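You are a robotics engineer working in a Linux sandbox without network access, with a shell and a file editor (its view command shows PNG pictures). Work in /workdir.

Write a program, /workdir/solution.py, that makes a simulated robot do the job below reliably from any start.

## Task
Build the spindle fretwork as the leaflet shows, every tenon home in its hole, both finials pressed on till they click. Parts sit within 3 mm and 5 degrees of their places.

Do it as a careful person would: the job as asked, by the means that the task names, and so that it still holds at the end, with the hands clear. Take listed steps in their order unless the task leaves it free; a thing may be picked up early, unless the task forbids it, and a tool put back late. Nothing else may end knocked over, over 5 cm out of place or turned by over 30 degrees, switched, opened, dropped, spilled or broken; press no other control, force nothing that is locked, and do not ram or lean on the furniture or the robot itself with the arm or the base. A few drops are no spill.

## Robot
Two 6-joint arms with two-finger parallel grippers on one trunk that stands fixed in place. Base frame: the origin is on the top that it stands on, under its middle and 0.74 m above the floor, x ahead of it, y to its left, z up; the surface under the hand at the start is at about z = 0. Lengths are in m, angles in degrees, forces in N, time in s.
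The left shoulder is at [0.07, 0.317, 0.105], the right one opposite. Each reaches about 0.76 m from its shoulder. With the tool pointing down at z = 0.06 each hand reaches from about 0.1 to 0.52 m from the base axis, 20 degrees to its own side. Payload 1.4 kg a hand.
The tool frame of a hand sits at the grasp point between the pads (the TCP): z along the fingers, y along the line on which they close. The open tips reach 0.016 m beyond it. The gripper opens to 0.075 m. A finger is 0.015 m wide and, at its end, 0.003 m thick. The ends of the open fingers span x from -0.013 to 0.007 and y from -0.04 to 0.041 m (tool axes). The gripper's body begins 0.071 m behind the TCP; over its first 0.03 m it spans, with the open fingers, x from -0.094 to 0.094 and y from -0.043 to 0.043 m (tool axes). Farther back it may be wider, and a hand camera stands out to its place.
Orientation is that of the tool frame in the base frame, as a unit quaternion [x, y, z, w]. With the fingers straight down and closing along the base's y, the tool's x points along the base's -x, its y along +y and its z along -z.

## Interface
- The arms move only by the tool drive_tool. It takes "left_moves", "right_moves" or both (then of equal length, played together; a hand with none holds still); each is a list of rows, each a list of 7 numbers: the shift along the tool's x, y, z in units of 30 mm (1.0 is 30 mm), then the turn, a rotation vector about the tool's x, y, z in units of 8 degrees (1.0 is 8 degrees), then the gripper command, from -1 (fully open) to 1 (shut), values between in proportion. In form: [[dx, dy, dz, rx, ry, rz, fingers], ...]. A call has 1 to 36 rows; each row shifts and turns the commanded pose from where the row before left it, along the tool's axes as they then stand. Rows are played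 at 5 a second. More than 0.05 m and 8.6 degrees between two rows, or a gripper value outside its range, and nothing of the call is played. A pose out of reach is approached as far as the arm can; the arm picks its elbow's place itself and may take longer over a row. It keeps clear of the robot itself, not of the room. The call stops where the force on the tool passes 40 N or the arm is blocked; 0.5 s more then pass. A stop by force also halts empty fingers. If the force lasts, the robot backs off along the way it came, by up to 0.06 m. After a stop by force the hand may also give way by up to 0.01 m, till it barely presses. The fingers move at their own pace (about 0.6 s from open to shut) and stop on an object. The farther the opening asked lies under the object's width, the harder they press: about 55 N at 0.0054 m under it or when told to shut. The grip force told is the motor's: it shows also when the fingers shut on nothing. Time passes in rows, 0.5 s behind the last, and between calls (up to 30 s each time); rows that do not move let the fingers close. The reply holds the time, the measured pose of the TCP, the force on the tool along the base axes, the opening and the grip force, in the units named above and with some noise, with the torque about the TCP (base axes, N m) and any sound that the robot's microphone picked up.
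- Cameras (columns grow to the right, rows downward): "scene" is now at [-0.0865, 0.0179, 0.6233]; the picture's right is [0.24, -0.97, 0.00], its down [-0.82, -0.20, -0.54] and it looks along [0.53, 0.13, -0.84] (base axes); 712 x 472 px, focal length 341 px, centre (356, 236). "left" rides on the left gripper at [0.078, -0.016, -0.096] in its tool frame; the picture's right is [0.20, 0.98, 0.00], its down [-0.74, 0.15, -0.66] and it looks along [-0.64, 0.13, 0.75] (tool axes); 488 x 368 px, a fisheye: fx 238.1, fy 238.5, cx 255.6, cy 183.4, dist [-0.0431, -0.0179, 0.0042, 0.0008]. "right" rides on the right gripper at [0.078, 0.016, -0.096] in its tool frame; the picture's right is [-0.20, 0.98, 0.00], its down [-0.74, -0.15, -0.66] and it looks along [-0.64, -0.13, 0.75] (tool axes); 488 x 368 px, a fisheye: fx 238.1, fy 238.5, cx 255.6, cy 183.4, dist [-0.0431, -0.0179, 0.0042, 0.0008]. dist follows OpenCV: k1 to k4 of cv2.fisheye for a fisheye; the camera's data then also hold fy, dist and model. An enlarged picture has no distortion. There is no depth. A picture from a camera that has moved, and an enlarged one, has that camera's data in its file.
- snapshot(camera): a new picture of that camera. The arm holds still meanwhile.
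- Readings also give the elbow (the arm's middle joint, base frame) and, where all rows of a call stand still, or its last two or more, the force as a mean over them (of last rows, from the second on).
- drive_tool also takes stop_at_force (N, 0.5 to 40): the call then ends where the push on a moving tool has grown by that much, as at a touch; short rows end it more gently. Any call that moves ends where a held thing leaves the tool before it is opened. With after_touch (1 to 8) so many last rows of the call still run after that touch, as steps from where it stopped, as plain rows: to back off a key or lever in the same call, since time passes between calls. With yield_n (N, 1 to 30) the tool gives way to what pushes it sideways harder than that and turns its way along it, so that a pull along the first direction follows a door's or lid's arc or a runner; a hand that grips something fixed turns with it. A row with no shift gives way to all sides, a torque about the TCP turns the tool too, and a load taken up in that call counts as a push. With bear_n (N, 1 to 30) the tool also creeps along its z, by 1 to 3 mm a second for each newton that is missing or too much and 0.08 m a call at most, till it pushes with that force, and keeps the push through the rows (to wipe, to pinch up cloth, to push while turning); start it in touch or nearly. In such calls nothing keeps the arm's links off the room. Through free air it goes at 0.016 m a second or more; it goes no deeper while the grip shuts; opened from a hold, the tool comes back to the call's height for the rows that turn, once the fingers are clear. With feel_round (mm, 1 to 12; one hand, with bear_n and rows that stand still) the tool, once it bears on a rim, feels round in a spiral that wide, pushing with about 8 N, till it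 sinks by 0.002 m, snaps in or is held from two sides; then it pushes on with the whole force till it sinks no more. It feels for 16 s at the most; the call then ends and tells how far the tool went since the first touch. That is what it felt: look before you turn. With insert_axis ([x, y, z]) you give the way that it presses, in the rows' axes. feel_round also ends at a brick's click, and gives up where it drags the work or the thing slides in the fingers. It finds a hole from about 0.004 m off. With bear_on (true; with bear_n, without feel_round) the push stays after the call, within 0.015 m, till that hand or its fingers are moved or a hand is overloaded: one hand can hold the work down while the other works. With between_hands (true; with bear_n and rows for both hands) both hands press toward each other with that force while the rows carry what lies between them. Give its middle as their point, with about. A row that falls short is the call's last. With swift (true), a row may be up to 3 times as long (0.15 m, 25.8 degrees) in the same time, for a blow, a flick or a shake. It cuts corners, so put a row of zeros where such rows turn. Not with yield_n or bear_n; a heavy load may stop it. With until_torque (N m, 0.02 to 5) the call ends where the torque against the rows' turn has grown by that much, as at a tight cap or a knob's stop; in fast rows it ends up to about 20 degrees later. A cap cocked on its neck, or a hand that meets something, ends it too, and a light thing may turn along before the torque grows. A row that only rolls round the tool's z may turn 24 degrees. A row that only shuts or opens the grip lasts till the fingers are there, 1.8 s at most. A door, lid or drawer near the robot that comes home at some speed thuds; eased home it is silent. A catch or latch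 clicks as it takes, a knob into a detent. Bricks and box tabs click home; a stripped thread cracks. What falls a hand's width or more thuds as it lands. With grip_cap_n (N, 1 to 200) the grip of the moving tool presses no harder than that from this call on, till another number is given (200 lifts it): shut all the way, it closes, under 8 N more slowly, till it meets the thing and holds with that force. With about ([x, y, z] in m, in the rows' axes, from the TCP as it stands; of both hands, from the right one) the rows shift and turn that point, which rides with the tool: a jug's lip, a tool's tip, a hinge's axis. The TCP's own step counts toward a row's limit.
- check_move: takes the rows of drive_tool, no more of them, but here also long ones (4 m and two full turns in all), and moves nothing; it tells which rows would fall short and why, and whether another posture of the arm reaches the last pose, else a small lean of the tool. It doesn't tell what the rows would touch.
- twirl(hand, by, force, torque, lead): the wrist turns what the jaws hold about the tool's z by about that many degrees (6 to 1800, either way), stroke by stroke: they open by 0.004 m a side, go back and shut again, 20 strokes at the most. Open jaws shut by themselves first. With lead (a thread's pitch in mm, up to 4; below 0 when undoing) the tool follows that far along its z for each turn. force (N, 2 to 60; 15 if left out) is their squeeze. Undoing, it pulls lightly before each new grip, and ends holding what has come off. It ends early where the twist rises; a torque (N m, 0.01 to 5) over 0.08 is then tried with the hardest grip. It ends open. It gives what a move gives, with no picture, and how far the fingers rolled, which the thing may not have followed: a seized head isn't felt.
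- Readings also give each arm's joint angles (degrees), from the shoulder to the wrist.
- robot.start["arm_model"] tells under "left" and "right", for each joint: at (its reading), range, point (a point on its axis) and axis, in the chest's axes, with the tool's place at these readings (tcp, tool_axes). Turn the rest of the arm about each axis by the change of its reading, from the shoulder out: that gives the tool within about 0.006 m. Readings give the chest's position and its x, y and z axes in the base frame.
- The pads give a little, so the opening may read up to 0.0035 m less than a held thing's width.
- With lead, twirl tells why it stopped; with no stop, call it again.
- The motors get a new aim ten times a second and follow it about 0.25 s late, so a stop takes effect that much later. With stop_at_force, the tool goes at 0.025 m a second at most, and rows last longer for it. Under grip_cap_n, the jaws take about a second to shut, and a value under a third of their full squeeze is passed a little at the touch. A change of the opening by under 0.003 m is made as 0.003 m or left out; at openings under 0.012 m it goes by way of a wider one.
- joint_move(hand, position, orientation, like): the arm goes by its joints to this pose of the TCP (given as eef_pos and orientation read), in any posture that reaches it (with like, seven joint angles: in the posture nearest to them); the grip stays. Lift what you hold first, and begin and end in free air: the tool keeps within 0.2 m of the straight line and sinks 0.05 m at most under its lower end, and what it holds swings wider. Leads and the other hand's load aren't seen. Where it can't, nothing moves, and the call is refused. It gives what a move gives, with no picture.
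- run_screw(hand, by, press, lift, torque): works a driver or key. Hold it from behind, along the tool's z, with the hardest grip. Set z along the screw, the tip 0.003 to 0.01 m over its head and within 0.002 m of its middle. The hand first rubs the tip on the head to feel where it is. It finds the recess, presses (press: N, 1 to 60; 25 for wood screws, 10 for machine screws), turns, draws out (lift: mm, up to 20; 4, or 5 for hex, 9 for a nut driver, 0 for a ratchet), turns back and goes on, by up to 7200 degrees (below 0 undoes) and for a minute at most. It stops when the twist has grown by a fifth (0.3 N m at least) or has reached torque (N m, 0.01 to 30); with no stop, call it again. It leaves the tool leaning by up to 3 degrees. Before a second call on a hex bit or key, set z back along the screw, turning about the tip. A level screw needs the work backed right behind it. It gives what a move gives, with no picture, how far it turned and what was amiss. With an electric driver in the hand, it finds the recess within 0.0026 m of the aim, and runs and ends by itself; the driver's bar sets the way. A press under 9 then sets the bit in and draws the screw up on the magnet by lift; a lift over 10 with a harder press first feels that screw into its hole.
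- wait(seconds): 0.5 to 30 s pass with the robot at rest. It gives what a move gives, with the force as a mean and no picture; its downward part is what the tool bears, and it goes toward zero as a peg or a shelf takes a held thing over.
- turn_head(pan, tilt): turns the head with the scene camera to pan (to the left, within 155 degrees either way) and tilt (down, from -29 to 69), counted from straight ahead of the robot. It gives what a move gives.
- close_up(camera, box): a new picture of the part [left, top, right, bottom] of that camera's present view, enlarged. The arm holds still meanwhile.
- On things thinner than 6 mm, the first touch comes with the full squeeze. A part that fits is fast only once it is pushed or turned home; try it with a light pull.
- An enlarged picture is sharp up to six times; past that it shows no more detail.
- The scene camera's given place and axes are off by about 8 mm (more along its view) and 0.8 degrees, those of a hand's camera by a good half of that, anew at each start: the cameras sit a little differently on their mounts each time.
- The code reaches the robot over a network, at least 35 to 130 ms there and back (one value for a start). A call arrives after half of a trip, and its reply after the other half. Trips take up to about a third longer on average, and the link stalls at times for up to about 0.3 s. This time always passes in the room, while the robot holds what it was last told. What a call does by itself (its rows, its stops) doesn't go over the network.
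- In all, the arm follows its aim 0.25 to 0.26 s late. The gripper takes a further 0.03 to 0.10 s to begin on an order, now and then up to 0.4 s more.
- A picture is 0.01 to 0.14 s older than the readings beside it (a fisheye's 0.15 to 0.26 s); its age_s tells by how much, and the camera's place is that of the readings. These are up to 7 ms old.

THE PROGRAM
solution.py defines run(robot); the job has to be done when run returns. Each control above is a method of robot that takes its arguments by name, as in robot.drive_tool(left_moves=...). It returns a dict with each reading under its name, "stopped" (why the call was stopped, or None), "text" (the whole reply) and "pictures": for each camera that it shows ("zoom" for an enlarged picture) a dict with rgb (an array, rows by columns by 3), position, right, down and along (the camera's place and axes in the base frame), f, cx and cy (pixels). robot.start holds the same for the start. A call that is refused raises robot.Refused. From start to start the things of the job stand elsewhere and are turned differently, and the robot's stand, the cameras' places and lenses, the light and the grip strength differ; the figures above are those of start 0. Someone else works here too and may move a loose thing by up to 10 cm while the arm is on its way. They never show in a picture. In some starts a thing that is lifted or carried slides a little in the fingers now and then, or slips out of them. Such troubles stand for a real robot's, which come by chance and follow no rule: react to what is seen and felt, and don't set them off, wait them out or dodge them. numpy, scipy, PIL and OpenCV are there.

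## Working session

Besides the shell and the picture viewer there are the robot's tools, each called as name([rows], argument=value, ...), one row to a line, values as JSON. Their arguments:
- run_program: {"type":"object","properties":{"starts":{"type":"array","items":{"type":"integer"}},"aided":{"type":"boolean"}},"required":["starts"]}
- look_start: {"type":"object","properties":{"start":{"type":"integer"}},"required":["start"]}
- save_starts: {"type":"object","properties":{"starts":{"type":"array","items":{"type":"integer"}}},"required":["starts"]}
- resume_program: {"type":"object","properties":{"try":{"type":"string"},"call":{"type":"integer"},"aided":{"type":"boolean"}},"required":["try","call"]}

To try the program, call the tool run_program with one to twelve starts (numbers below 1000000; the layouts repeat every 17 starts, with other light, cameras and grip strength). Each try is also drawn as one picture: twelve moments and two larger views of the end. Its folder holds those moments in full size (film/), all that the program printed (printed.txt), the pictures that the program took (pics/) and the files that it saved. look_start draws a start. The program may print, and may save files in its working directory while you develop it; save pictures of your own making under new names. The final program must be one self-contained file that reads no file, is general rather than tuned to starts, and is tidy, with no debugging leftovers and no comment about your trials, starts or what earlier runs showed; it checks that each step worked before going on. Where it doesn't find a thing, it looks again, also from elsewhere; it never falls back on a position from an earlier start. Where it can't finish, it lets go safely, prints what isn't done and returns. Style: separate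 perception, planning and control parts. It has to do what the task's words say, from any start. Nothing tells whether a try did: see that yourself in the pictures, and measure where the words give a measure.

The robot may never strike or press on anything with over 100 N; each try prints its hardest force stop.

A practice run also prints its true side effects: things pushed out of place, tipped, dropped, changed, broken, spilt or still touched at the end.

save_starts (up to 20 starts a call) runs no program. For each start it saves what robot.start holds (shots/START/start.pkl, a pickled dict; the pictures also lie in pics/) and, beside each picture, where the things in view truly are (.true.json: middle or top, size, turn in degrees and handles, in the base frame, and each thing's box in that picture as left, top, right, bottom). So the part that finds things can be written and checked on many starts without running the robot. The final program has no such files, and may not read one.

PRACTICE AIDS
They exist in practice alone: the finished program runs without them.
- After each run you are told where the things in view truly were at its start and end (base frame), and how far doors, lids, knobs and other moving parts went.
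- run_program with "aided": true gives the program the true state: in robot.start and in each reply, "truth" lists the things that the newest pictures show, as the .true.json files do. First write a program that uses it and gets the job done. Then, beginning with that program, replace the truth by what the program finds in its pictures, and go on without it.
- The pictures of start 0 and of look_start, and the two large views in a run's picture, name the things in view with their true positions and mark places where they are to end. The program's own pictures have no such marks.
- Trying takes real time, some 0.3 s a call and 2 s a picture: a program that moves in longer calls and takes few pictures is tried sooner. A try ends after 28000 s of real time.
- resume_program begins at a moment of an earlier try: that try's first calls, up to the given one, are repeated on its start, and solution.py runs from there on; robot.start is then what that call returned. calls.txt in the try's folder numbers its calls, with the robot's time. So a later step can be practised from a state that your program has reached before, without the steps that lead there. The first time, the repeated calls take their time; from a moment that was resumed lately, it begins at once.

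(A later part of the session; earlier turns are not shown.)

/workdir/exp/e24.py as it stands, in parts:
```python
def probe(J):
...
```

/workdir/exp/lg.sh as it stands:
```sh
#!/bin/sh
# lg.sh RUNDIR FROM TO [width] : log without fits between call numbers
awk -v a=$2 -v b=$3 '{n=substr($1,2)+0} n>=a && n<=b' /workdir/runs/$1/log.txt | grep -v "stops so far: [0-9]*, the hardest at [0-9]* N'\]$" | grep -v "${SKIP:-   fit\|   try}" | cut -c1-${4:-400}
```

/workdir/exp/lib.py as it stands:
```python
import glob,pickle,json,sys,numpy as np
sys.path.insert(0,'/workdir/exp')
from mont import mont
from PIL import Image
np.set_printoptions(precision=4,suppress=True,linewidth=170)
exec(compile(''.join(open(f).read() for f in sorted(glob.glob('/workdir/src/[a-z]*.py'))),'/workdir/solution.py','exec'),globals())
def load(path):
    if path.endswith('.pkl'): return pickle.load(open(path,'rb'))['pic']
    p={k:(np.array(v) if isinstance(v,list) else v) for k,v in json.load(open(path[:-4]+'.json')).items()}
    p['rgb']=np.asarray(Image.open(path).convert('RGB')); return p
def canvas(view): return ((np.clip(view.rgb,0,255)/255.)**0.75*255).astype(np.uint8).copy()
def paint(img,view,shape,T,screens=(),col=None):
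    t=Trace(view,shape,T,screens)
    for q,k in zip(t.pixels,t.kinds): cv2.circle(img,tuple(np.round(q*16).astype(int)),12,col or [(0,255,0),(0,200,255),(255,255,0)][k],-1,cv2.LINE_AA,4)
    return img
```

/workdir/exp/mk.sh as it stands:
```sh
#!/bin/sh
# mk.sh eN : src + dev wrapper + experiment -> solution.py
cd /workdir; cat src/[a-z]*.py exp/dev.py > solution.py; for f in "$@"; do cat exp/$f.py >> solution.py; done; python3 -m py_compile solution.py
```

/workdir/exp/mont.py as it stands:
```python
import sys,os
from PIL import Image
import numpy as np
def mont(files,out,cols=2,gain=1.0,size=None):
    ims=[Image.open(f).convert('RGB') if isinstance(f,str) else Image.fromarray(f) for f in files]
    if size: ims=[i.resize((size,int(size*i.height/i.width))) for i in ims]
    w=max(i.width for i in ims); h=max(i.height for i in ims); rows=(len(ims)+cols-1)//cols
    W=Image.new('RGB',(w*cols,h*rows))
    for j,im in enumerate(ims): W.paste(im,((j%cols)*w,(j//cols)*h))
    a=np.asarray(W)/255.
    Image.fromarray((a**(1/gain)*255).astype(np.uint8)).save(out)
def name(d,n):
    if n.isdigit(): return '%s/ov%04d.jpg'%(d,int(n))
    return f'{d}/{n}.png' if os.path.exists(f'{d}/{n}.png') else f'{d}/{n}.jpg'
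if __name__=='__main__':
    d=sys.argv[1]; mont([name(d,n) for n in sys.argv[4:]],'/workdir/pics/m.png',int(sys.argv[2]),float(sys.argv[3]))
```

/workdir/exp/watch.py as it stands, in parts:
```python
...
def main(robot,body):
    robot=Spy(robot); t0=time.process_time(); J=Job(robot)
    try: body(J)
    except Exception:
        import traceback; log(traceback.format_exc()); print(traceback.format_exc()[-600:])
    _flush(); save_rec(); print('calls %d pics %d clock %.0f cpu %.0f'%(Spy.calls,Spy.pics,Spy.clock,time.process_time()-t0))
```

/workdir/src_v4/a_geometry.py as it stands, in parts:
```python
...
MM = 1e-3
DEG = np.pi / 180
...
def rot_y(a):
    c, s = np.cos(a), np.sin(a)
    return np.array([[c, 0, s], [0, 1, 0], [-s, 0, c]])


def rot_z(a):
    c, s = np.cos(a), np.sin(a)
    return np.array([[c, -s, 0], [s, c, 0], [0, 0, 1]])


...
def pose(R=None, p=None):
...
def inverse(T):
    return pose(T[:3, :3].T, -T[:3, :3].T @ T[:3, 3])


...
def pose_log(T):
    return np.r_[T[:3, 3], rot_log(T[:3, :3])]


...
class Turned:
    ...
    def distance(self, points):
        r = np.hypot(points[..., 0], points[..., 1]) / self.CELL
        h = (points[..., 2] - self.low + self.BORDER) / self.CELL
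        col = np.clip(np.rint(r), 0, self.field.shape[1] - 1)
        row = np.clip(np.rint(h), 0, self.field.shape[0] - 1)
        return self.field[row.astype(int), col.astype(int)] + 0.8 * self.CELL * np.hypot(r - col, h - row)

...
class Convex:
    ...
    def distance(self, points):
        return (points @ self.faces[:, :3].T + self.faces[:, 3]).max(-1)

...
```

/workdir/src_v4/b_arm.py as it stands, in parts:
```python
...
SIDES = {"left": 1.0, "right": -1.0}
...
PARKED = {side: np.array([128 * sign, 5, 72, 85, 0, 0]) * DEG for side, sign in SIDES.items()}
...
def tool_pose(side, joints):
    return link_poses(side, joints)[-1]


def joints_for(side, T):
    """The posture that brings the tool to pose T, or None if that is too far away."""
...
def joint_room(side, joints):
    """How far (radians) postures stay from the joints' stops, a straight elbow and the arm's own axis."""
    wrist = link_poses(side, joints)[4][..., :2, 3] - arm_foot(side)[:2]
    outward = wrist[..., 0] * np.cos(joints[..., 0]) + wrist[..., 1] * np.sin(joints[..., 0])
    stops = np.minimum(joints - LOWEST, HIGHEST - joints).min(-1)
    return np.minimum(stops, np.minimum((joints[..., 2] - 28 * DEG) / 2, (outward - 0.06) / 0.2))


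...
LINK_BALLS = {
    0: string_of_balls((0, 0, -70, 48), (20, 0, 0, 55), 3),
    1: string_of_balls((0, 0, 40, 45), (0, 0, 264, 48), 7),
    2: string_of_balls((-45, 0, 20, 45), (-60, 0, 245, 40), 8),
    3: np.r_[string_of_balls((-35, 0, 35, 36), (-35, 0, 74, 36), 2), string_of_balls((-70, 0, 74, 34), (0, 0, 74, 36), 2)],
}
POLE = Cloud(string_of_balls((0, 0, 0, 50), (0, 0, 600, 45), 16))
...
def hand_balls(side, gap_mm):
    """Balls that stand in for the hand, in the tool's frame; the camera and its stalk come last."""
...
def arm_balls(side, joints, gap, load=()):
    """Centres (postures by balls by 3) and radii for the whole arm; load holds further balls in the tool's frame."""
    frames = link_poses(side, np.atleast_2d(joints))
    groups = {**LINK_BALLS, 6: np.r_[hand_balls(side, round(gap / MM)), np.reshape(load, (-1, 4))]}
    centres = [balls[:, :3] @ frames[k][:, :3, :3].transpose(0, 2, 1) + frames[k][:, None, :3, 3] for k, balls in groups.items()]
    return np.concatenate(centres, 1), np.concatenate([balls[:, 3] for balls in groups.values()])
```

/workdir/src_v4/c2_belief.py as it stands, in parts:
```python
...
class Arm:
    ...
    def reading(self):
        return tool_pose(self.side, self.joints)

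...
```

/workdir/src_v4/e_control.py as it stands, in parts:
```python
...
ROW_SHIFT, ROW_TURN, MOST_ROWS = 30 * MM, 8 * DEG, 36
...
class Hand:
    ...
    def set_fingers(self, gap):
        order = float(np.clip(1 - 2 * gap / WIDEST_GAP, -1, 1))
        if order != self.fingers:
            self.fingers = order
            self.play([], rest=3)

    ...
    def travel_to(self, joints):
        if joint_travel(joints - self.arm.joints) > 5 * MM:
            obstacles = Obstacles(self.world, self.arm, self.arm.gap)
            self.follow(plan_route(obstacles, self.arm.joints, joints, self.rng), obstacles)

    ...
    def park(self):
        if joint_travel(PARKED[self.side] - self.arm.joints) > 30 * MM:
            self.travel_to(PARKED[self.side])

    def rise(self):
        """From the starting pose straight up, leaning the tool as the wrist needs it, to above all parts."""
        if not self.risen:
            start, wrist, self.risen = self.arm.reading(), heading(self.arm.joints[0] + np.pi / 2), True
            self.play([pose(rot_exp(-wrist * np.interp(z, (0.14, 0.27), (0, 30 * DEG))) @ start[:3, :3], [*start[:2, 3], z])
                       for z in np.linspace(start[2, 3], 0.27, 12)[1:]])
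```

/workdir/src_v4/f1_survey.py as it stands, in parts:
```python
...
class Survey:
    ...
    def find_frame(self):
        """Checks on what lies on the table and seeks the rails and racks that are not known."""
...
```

View /workdir/pics/m.png

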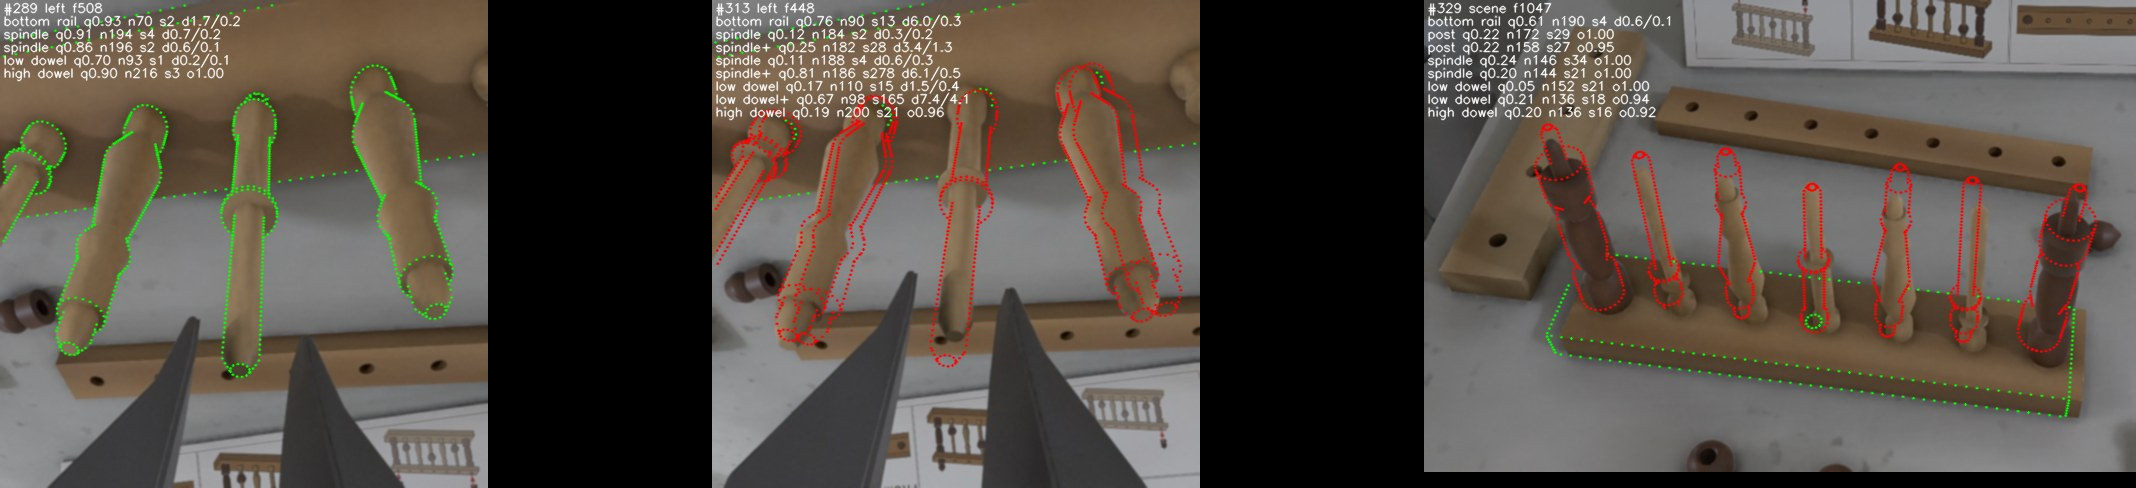

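```bash
cd /workdir; grep "^#310 " runs/026_start30/log.txt | cut -c1-420; grep "^#28[45] .*push" runs/026_start19/log.txt | cut -c1-520; SKIP=xxxx sh exp/lg.sh 026_start19 252 270 120 | grep "over seat\|high dowel" | head
```

```text
#310   push end 0.0 firm 5 most 29 -> 1.4 | 13.8:8N(0,-1;1) 13.4:10N(1,-0;0) 13.1:12N(1,-0;0) 13.0:15N(-1,-0;0) 12.5:16N(-2,1;0) 10.9:15N(-5,4;2) 10.0:14N(-7,4;2) 8.1:17N(-7,6;2) 6.5:16N(-2,3;1) 4.9:14N(2,0;0) 0.8:17N(3,-1;1) -1.1:17N(3,-2;1) -1.9:19N(3,-1;1) -2.3:21N(2,-2;0) -1.9:20N(2,-1;0) -2.2:21N(1,-1;0) -1.0:9N(2,-1;1)
#285   push end 0.0 firm 4 most 22 -> -2.2 | 12.6:5N(1,-0;0) 12.5:5N(2,-1;1) 12.3:5N(2,-1;1) 12.2:4N(3,-0;1) 12.1:2N(3,-1;1) 12.3:5N(1,-1;1) 12.1:4N(1,-1;0) 11.8:7N(1,0;0) 10.6:11N(-0,1;0) 10.5:14N(0,-0;0) 9.3:16N(-1,1;0) 7.5:15N(-1,1;1) 6.4:16N(-0,-1;0) 3.4:16N(-3,2;1) 0.6:17N(-3,1;1) -2.3:16N(-3,1;1) -5.5:17N(-1,1;0) -5.7:16N(-1,-1;0) -0.7:2N(7,-3;2)
#252 open [('high dowel', 4), ('ball', 2), ('ball', 4)]
#252 == advance high dowel 4 t=409
#252 put left high dowel tilt38 w10 merit -0.8 at [181.6 463.3 270.3] -> [364.6 193.7  24. ]
#254    fit l high dowel q0.87 n172 s4 d0.2/0.2 
#254   over seat [-2.4  2.1  4.4] lean 0.4 doubt 0.3
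#259    fit l high dowel q0.86 n172 s2 d0.2/0.2 
#259   over seat [0.2 0.3 4.3] lean 0.1 doubt 0.2
```

```bash
cd /workdir; ls runs/026_start19/ov0{22,25,28,29,30}*| xargs -n1 basename | tr '\n' ' '; SKIP=xxxx sh exp/lg.sh 026_start19 241 304 120 | grep "low dowel\|bottom rail\|!!" | head -24; python3 - <<'E'
import pickle,numpy as np,sys
sys.path.insert(0,'/workdir/exp')
from lib import *
np.set_printoptions(precision=0,suppress=True,linewidth=200)
R=pickle.load(open('/workdir/runs/026_start19/rec.pkl','rb'))
for c,side,cmd,j,f,n,rest,who,_ in R['joints']:
    if 233<=c<=256 or 285<=c<=296: print(c,who[1],tool_pose(side,j)[:3,3]/MM,j/DEG,round(f),n)
E
```

```text
ov0228.jpg ov0250.jpg ov0252.jpg ov0254.jpg ov0259.jpg ov0288.jpg ov0289.jpg ov0291.jpg ov0292.jpg ov0295.jpg ov0296.jpg ov0297.jpg ov0298.jpg ov0299.jpg ov0300.jpg ov0301.jpg ov0302.jpg ov0303.jpg ov0304.jpg ov0307.jpg #242    fit s bottom rail q0.99 n229 s2 d0.4/0.2 
#252    fit s bottom rail q0.99 n196 s1 d0.3/0.1 
#252    try s low dowel q0.83 n142 s0 o0.92 [369.3  94.1  24.4]  
#252   judge scene low dowel True h [0.1] tip [ 0.4 -0.4] home True  TRUE [365.  88.  86.] tilt 0
#252    try s low dowel q0.87 n136 s1 o0.91 [359.5 293.8  24.8]  
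#252   judge scene low dowel True h [0.3] tip [ 0.1 -0.1] home True  TRUE [354. 288.  86.] tilt 0
#254    fit l bottom rail q0.96 n29 s1 d1.5/0.1 
#254    fit l low dowel q0.88 n146 s2 d0.4/0.3 
#259    fit l bottom rail q0.96 n29 s2 d0.7/0.1 
#259    fit l low dowel q0.83 n139 s1 d0.2/0.1 
#288    fit l bottom rail q0.81 n66 s12 d5.8/0.3 
#288    fit l low dowel q0.30 n140 s9 d1.2/0.1 NO
#288    fit l low dowel+ q0.78 n138 s179 d6.7/4.2 NO
#289    fit s bottom rail q0.89 n101 s2 d0.6/0.2 
#289    fit s low dowel q0.08 n226 s6 d0.9/0.1 NO
#289    fit s low dowel+ q0.85 n226 s33 d2.6/0.2 NO
#291    fit l bottom rail q0.84 n84 s11 d4.7/0.4 
#291    fit l low dowel q0.27 n101 s17 d1.7/0.4 NO
#291    fit l low dowel+ q0.29 n96 s6 d3.4/2.5 NO
#292    fit s bottom rail q0.91 n130 s2 d0.2/0.2 
#292    fit s low dowel q0.10 n226 s4 d0.8/0.2 NO
#292    fit s low dowel+ q0.84 n222 s54 d2.9/0.1 NO
#295    fit s bottom rail q0.89 n227 s33 d1.6/0.6 NO
#295    fit s bottom rail+ q0.88 n227 s3 d1.7/0.6 
233 settle [467. -81. 136.] [-42.  47.  41.  57.   2.  -1.] -1 4
234 pick [467. -81. 136.] [-42.  47.  40.  57.   2.  -0.] 1 0
235 withdraw [467. -81. 152.] [-42.  50.  32.  63.   2.  -0.] 1 3
237 withdraw [467. -81. 155.] [-42.  50.  29.  65.   2.  -0.] -1 1
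239 withdraw [467. -81. 158.] [-42.  51.  27.  66.   2.  -0.] 0 1
241 travel_to [178. 441. 314.] [ 49. -36.  91.  76.  -1.  -1.] 1 31
251 travel_to [178. 441. 312.] [ 50. -36.  92.  76.   1.   0.] 0 1
253 travel_to [361. 189. 154.] [-20. -12. 113.  44.  -1.  -4.] 0 22
255 settle [365. 191. 155.] [-20. -11. 112.  44.  -1.  -4.] -1 1
256 settle [364. 192. 154.] [-19. -11. 112.  44.  -1.  -4.] 0 1
285 g [371. 187. 130.] [-20. -11. 119.  35.  -1.  -4.] 2 17
286 let_go [366. 188. 126.] [-20. -11. 119.  36.  -1.  -4.] 1 0
287 withdraw [338. 197. 158.] [-20. -17. 116.  46.  -1.  -4.] -1 8
290 travel_to [356. 194. 169.] [-19.  13.  80.  80.   0.  -3.] 0 23
294 travel_to [-123.  539.  241.] [128.   5.  72.  85.   0.   0.] -2 40
```

```bash
cd /workdir; grep -l "robot's body\|out of reach" runs/02[3-6]*/log.txt; grep -m1 "^#529" runs/026_start30/log.txt | cut -c1-400; python3 - <<'E'
import pickle,numpy as np,sys
sys.path.insert(0,'/workdir/exp')
from lib import *
np.set_printoptions(precision=0,suppress=True,linewidth=200)
def near(side,j,gap=.045):
    o='left' if side=='right' else 'right'
    c,r=arm_balls(side,j,gap); c2,r2=arm_balls(o,PARKED[o],.075); D=cdist(c[0],c2[0])-r[:,None]-r2; a,b=np.unravel_index(D.argmin(),D.shape)
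    p=(POLE.distance(c[0])-r); 
    return 'other %.0f mine#%d%s r%.0f theirs#%d pole %.0f #%d'%(D.min()/MM,a,c[0][a]/MM,r[a]/MM,b,p[5:].min()/MM,p[5:].argmin()+5), D.min(), p[5:].min()
R=pickle.load(open('/workdir/runs/026_start30/rec.pkl','rb'))
for c,side,cmd,j,f,n,rest,who,goal in R['joints']:
    if c in (527,529,532,570,571,576,593,597): print(c,who[1],tool_pose(side,j)[:3,3]/MM,j/DEG,near(side,j)[0])
import glob
for f in sorted(glob.glob('/workdir/runs/02[56]*/rec.pkl')):
    R=pickle.load(open(f,'rb')); v=[(near(x[1],x[3]),x[0]) for x in R['joints'] if x[7][1] in ('settle','travel_to')]
    a=min(v,key=lambda t:t[0][1]); b=min(v,key=lambda t:t[0][2])
    if a[0][1]<.04 or b[0][2]<.04: print(f[14:25],a[1],a[0][0],'|',b[1],'%.0f'%(b[0][2]/MM))
print([len(v) for v in LINK_BALLS.values()],len(hand_balls('right',45)))
E
```

```text
runs/026_start29/log.txt
runs/026_start30/log.txt
#529 !! ["right hand out of reach, approached as far as the arm can: row 1 (row 1: the arm would meet the robot's body; short by 0.005 m and 0.0 degrees)"]
527 pick [140. 219.  49.] [ 79.  51.  49.  61. -17. -43.] other 28 mine#103[ 87. 236. 129.] r10 theirs#2 pole 25 #11
529 settle [140. 219.  49.] [ 79.  51.  49.  61. -17. -43.] other 28 mine#103[ 87. 236. 129.] r10 theirs#2 pole 25 #11
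532 settle [140. 219.  49.] [ 79.  51.  49.  61. -17. -43.] other 28 mine#103[ 87. 236. 129.] r10 theirs#2 pole 25 #11
571 pick [139. 218.  53.] [ 78.  38.  75.  36. -18. -31.] other 39 mine#103[ 94. 230. 139.] r10 theirs#2 pole 30 #12
576 settle [139. 219.  52.] [ 78.  38.  75.  36. -18. -31.] other 38 mine#103[ 95. 231. 138.] r10 theirs#2 pole 30 #12
597 settle [139. 231.  43.] [ 76.  47.  60.  49. -29. -52.] other 40 mine#103[ 95. 226. 129.] r10 theirs#2 pole 39 #11
025_start15 607 other 25 mine#103[ 90. 237. 105.] r10 theirs#2 pole 26 #11 | 626 9
025_start3/ 666 other 84 mine#103[137. 238. 381.] r10 theirs#9 pole 32 #14 | 304 11
025_start4/ 678 other 74 mine#103[ 94. 186. 123.] r10 theirs#2 pole 18 #14 | 678 18
025_start9/ 585 other 162 mine#20[148. -88. 142.] r34 theirs#2 pole 34 #114 | 585 34
026_start17 271 other 183 mine#114[ 180. -122.  237.] r16 theirs#5 pole 74 #14 | 636 28
026_start18 363 other 145 mine#118[129. 118. 132.] r16 theirs#2 pole 34 #145 | 632 11
026_start19 692 other 287 mine#114[186.  22.  99.] r16 theirs#0 pole 123 #114 | 593 29
026_start22 299 other 197 mine#20[149. -63. 190.] r34 theirs#2 pole -8 #115 | 299 -8
026_start23 204 other 70 mine#114[ 113. -215.  264.] r16 theirs#6 pole 20 #13 | 631 12
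026_start24 423 other 91 mine#102[100. 169. 116.] r10 theirs#2 pole 5 #15 | 423 5
026_start25 668 other 17 mine#145[116. 286. 164.] r18 theirs#3 pole 57 #10 | 612 11
026_start27 363 other 120 mine#118[168. 169. 122.] r16 theirs#2 pole 55 #13 | 698 28
026_start28 347 other 135 mine#118[ 86. 116. 132.] r16 theirs#2 pole 13 #145 | 343 12
026_start30 531 other 28 mine#103[ 87. 236. 129.] r10 theirs#2 pole 25 #11 | 531 25
[3, 7, 8, 4] 124
```

```bash
cd /workdir; grep "out of reach" runs/026_start29/log.txt | cut -c1-260; cat > exp/e30.py <<'E'
def body(J):
    S=J.survey; rng=np.random.default_rng(0); out=[]
    for h in S.hands.values(): h.rise()
    S.find_frame()
    for side,N in (('right',700),('left',700)):
        S.park(); h=S.hands[side]; S.hand=h; sg=SIDES[side]
        hub=np.array([-50*sg,10,62,84,0,0])*DEG; h.travel_to(hub); h.set_fingers(.045); T0=h.arm.reading(); n=0
        o='left' if side=='right' else 'right'; c2,r2=arm_balls(o,PARKED[o],.075)
        while n<N:
            p=np.array([rng.uniform(.03,.25),rng.uniform(-.1,.4)*(-sg if side=='right' or n%2 else sg),rng.uniform(.01,.06) if n%3 else rng.uniform(.05,.3)])
            T=pose(rot_z(rng.uniform(0,7))@rot_y(np.pi-rng.uniform(0,50)*DEG)@rot_z(rng.uniform(0,7)),p); j=joints_for(side,T)
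            if j is None or joint_room(side,j)<2*DEG: continue
            c,r=arm_balls(side,j,.045); own=(cdist(c[0][22:],c[0][:10])-r[22:,None]-r[:10]).min()
            d=min((cdist(c[0],c2[0])-r[:,None]-r2).min(),(POLE.distance(c[0])-r).min(),own)
            if not -.01<d<.06: continue
            ch=pose_log(inverse(T0)@T); row=[*map(float,ch/np.repeat([ROW_SHIFT,ROW_TURN],3)),h.fingers]
            try: t=S.eyes.robot.check_move(**{side+'_moves':[row]})['text']
            except Exception as e: t='EXC %s'%e
            out.append((side,hub,j,t)); n+=1
    pickle.dump(out,open('probe.pkl','wb'))
def run(robot): main(robot,body)
E
sh exp/mk.sh watch e30
```

```text
#419 !! ["left hand out of reach, approached as far as the arm can: row 3 (row 3: the arm would meet the robot's body; short by 0.005 m and 0.0 degrees)"]
#420 !! ["left hand out of reach, approached as far as the arm can: row 1 (row 1: the arm would meet the robot's body; short by 0.004 m and 0.0 degrees)"]
#421 !! ["left hand out of reach, approached as far as the arm can: row 1 (row 1: the arm would meet the robot's body; short by 0.004 m and 0.0 degrees)"]
#422 !! ["left hand out of reach, approached as far as the arm can: row 1 (row 1: the arm would meet the robot's body; short by 0.004 m and 0.0 degrees)"]
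```

run_program(starts=[0], aided=true)

```text
start 0: the program ran to its end; ended at 236 s after 1426 calls; force stops 0; side effects: none; picture: runs/027_start0/film.png
truly, at the start (base frame, m): wide bottom rail middle [0.311, 0.213, 0.012], turned -89.0 degrees; dark end post middle [0.305, 0.436, 0.097], turned -91.0 degrees; low collar dowel middle [0.186, -0.058, 0.088], turned -87.0 degrees; turned spindle middle [0.437, 0.434, 0.088], turned -91.0 degrees; high collar dowel middle [0.318, -0.051, 0.088], turned -87.0 degrees; turned spindle middle [0.252, -0.055, 0.088], turned -87.0 degrees; low collar dowel middle [0.24, 0.437, 0.088], turned -91.0 degrees; dark end post middle [0.371, 0.435, 0.097], turned -91.0 degrees; drilled ball middle [0.473, 0.51, 0.013], turned 109.0 degrees; drilled ball middle [0.324, -0.166, 0.013], turned 67.0 degrees; drilled ball middle [0.162, 0.085, 0.013], turned 66.0 degrees; narrow top rail middle [0.465, 0.184, 0.009], turned -84.0 degrees; acorn finial middle [0.207, 0.026, 0.012], turned 179.0 degrees; acorn finial middle [0.397, 0.111, 0.012], turned 74.0 degrees; red twenty amp breaker middle [0.38, -0.275, 0.033], turned -90.0 degrees; yellow twenty five amp breaker middle [0.38, -0.33, 0.033], turned -90.0 degrees
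truly, at the end (base frame, m): wide bottom rail middle [0.311, 0.213, 0.012], turned -89.0 degrees; dark end post middle [0.305, 0.436, 0.097], turned -91.0 degrees; low collar dowel middle [0.186, -0.058, 0.088], turned -87.0 degrees; turned spindle middle [0.437, 0.434, 0.088], turned -91.0 degrees; high collar dowel middle [0.318, -0.051, 0.088], turned -87.0 degrees; turned spindle middle [0.252, -0.055, 0.088], turned -87.0 degrees; low collar dowel middle [0.24, 0.437, 0.088], turned -91.0 degrees; dark end post middle [0.371, 0.435, 0.097], turned -91.0 degrees; drilled ball middle [0.473, 0.51, 0.013], turned 109.0 degrees; drilled ball middle [0.324, -0.166, 0.013], turned 67.0 degrees; drilled ball middle [0.162, 0.085, 0.013], turned 66.0 degrees; narrow top rail middle [0.465, 0.184, 0.009], turned -84.0 degrees; acorn finial middle [0.207, 0.026, 0.012], turned 179.0 degrees; acorn finial middle [0.397, 0.111, 0.012], turned 74.0 degrees; drilled offcut middle [0.285, -0.053, 0.013], turned -87.0 degrees; blue fifteen amp breaker middle [0.265, -0.22, 0.033], turned -90.0 degrees
truly, parts that move: lift crank wheel turns from 0 (shut) to 2880 (open) degrees: -0 at the start, -0 to -0 on the way, -0 at the end
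calls 1426 pics 14 clock 157 cpu 31
```

```bash
cd /workdir; python3 - <<'E'
import pickle,re,collections
P=pickle.load(open('runs/027_start0/probe.pkl','rb'))
C=collections.Counter((s,re.sub(r'-?[0-9.]+','N',t)[:330]) for s,h,j,t in P)
for k,v in C.most_common(12): print(v,k)
E
```

```text
650 ('right', 'every row is in reach')
622 ('left', 'every row is in reach')
27 ('left', "left hand would fall short: row N (row N: the arm would meet the robot's body; short by N m and N degrees; no clear posture reaches the last pose from here)")
25 ('left', "left hand would fall short: row N (row N: the arm would meet the robot's body; short by N m and N degrees; no clear posture reaches the last pose from here; it does with the tool turned by [N, N, N] degrees about the base axes)")
19 ('right', "right hand would fall short: row N (row N: the arm would meet the robot's body; short by N m and N degrees; no clear posture reaches the last pose from here; it does with the tool turned by [N, N, N] degrees about the base axes)")
18 ('right', "right hand would fall short: row N (row N: the arm would meet the robot's body; short by N m and N degrees; no clear posture reaches the last pose from here)")
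17 ('left', 'left hand would fall short: row N (row N: joint N at its end (N is at the shoulder); short by N m and N degrees; another posture of the arm reaches the last pose)')
8 ('right', 'right hand would fall short: row N (row N: joint N at its end (N is at the shoulder); short by N m and N degrees; another posture of the arm reaches the last pose)')
6 ('left', "left hand would fall short: row N (row N: the arm would meet the robot's body; short by N m and N degrees; another posture of the arm reaches the last pose)")
3 ('left', 'left hand would fall short: row N (row N: joint N at its end (N is at the shoulder); short by N m and N degrees; no clear posture reaches the last pose from here)')
2 ('right', "right hand would fall short: row N (row N: the arm would meet the robot's body; short by N m and N degrees; another posture of the arm reaches the last pose)")
1 ('right', 'right hand would fall short: row N (row N: joint N at its end (N is at the shoulder); short by N m and N degrees; no clear posture reaches the last pose from here)')
```

```bash
cd /workdir; cat > /tmp/p2.py <<'E'
import sys; sys.path.insert(0,'/workdir/exp')
from lib import *
np.set_printoptions(precision=0,suppress=True,linewidth=200)
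P=pickle.load(open('runs/027_start0/probe.pkl','rb'))
D=[(s,j,"body" in t) for s,h,j,t in P if t.startswith('every') or "body" in t and 'no clear' in t]
M=np.array([1,-1,1,1,-1,-1])
J=np.array([j if s=='left' else j*[-1,1,1,1,-1,-1] for s,j,b in D]); y=np.array([b for *_,b in D])
c,r=arm_balls('left',J,.045); c2,r2=arm_balls('right',PARKED['right'],.075)
F={'other':(np.linalg.norm(c[:,:,None]-c2[0,:5],axis=3)-r[:,None]-r2[:5]).min((1,2)),'pole':np.array([(POLE.distance(x)-r).min() for x in c]),
   'own':(np.linalg.norm(c[:,22:,None]-c[:,None,:10],axis=3)-r[22:,None]-r[:10]).min((1,2))}
which=np.argmin(list(F.values()),0)
for k,(n,f) in enumerate(F.items()):
    print(n,[ '%d:%d/%d'%(a,(y&m).sum(),m.sum()) for a in range(-10,60,10) for m in [(which==k)&(f>=a*MM)&(f<(a+10)*MM)]])
T=tool_pose('left',J)
for i in np.nonzero(y)[0][::4]: print(T[i,:3,3]/MM,'z',T[i,:3,2]*100,'x',T[i,:3,0]*100,J[i]/DEG,{n:round(f[i]/MM) for n,f in F.items()})
pickle.dump((J,y),open('/tmp/Jy.pkl','wb'))
E
python3 /tmp/p2.py
```

```text
other ['-10:8/11', '0:6/11', '10:2/6', '20:0/6', '30:2/8', '40:0/7', '50:0/3']
pole ['-10:27/173', '0:8/182', '10:3/201', '20:5/155', '30:1/142', '40:0/132', '50:0/133']
own ['-10:14/25', '0:8/25', '10:2/33', '20:3/39', '30:0/16', '40:0/24', '50:0/29']
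[ 104. -233.   55.] z [-14. -75. -65.] x [-14.  66. -74.] [-80.  30.  94.   8.  16.  -2.] {'other': 10, 'pole': 20, 'own': 275}
[  98. -191.   59.] z [-24. -42. -88.] x [ 95.   8. -30.] [-85.  29.  86.  40.  16.  83.] {'other': 41, 'pole': -4, 'own': 248}
[ 150. -244.   13.] z [-15. -41. -90.] x [ 95. -31.  -2.] [-81.  42.  78.  37.  12. 114.] {'other': 21, 'pole': 17, 'own': 252}
[  35. -172.   59.] z [-36. -53. -77.] x [  3.  82. -57.] [-85.  27.  92.  28.  24.   6.] {'other': 49, 'pole': -6, 'own': 227}
[  73. -193.   52.] z [-32. -64. -70.] x [-81. -21.  55.] [ -75.   26.  111.    6.   28. -109.] {'other': 34, 'pole': 47, 'own': 265}
[51. 22. 43.] z [-15. -57. -81.] x [-99.   7.  14.] [-72. -19. 151.  16.  19. -76.] {'other': 245, 'pole': -3, 'own': 109}
[31. 83. 41.] z [ 72. -24. -65.] x [66. 54. 53.] [-131.   19.  125.   61.  -44.   11.] {'other': 290, 'pole': -10, 'own': 41}
[ 201. -249.   35.] z [ 59. -21. -78.] x [-78.  10. -61.] [-81.  59.  40.  60. -33. -65.] {'other': 7, 'pole': 13, 'own': 218}
[  59. -212.   36.] z [-12. -64. -76.] x [-70.  60. -40.] [-83.  31.  96.  14.  11. -39.] {'other': 17, 'pole': 6, 'own': 272}
[  70. -229.   56.] z [-59. -29. -75.] x [ 57.  50. -65.] [-81.  57.  40.  69.  39.  57.] {'other': -7, 'pole': 18, 'own': 203}
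[ 46. 392.  17.] z [ 54. -29. -79.] x [78. 53. 33.] [139.   5. 143.  69.   7. -67.] {'other': 504, 'pole': 208, 'own': 7}
[117. 185.  49.] z [ -4. -20. -98.] x [ 47.  86. -20.] [-70. -37. 146.  61.   6.  47.] {'other': 366, 'pole': 89, 'own': 3}
[ 53. 163.  16.] z [ 63.  18. -76.] x [-19.  98.   8.] [-116.   12.  131.   67.  -29.  -43.] {'other': 282, 'pole': -6, 'own': 35}
[64. 48. 34.] z [-34.  26. -91.] x [-38.  84.  38.] [-77.  26. 102.  72.  16. -11.] {'other': 158, 'pole': -2, 'own': 86}
[ 129. -293.   59.] z [ -5. -58. -81.] x [-37.  77. -52.] [-80.  60.  35.  50.   9. -14.] {'other': -1, 'pole': 20, 'own': 197}
[ 51. 186.  51.] z [-13.  14. -98.] x [-97. -24.   9.] [-66. -25. 143.  73.   4. -80.] {'other': 357, 'pole': 68, 'own': 0}
[126. 353.  28.] z [-40.   3. -91.] x [-65.  69.  31.] [  7.  -9. 144.  68.  -4.  50.] {'other': 503, 'pole': 205, 'own': -9}
[114. 161.  29.] z [-11. -29. -95.] x [ 24.  92. -31.] [-65. -31. 148.  50.  13.  39.] {'other': 354, 'pole': 73, 'own': -10}
[191. 225.  51.] z [ 49.  20. -85.] x [73. 43. 53.] [-82. -25. 153.  61. -31.  66.] {'other': 336, 'pole': 52, 'own': 1}
[59. 30. 52.] z [-27. -29. -92.] x [-81.  59.   6.] [-72.  -2. 128.  43.  20. -39.] {'other': 234, 'pole': -9, 'own': 124}
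[  95. -214.   60.] z [-36. -54. -76.] x [ 90. -42. -12.] [-82.  25.  99.  23.  25. 113.] {'other': 22, 'pole': 12, 'own': 262}
[  56. -185.   16.] z [-33.  -7. -94.] x [-93. -16.  34.] [-79.  51.  61.  67.  20. -89.] {'other': 36, 'pole': 26, 'own': 208}
[ 76. 385.  34.] z [   1.   -0. -100.] x [ 35. -94.   0.] [ 90. -32. 148.  64.   0. -20.] {'other': 429, 'pole': 95, 'own': -8}
```

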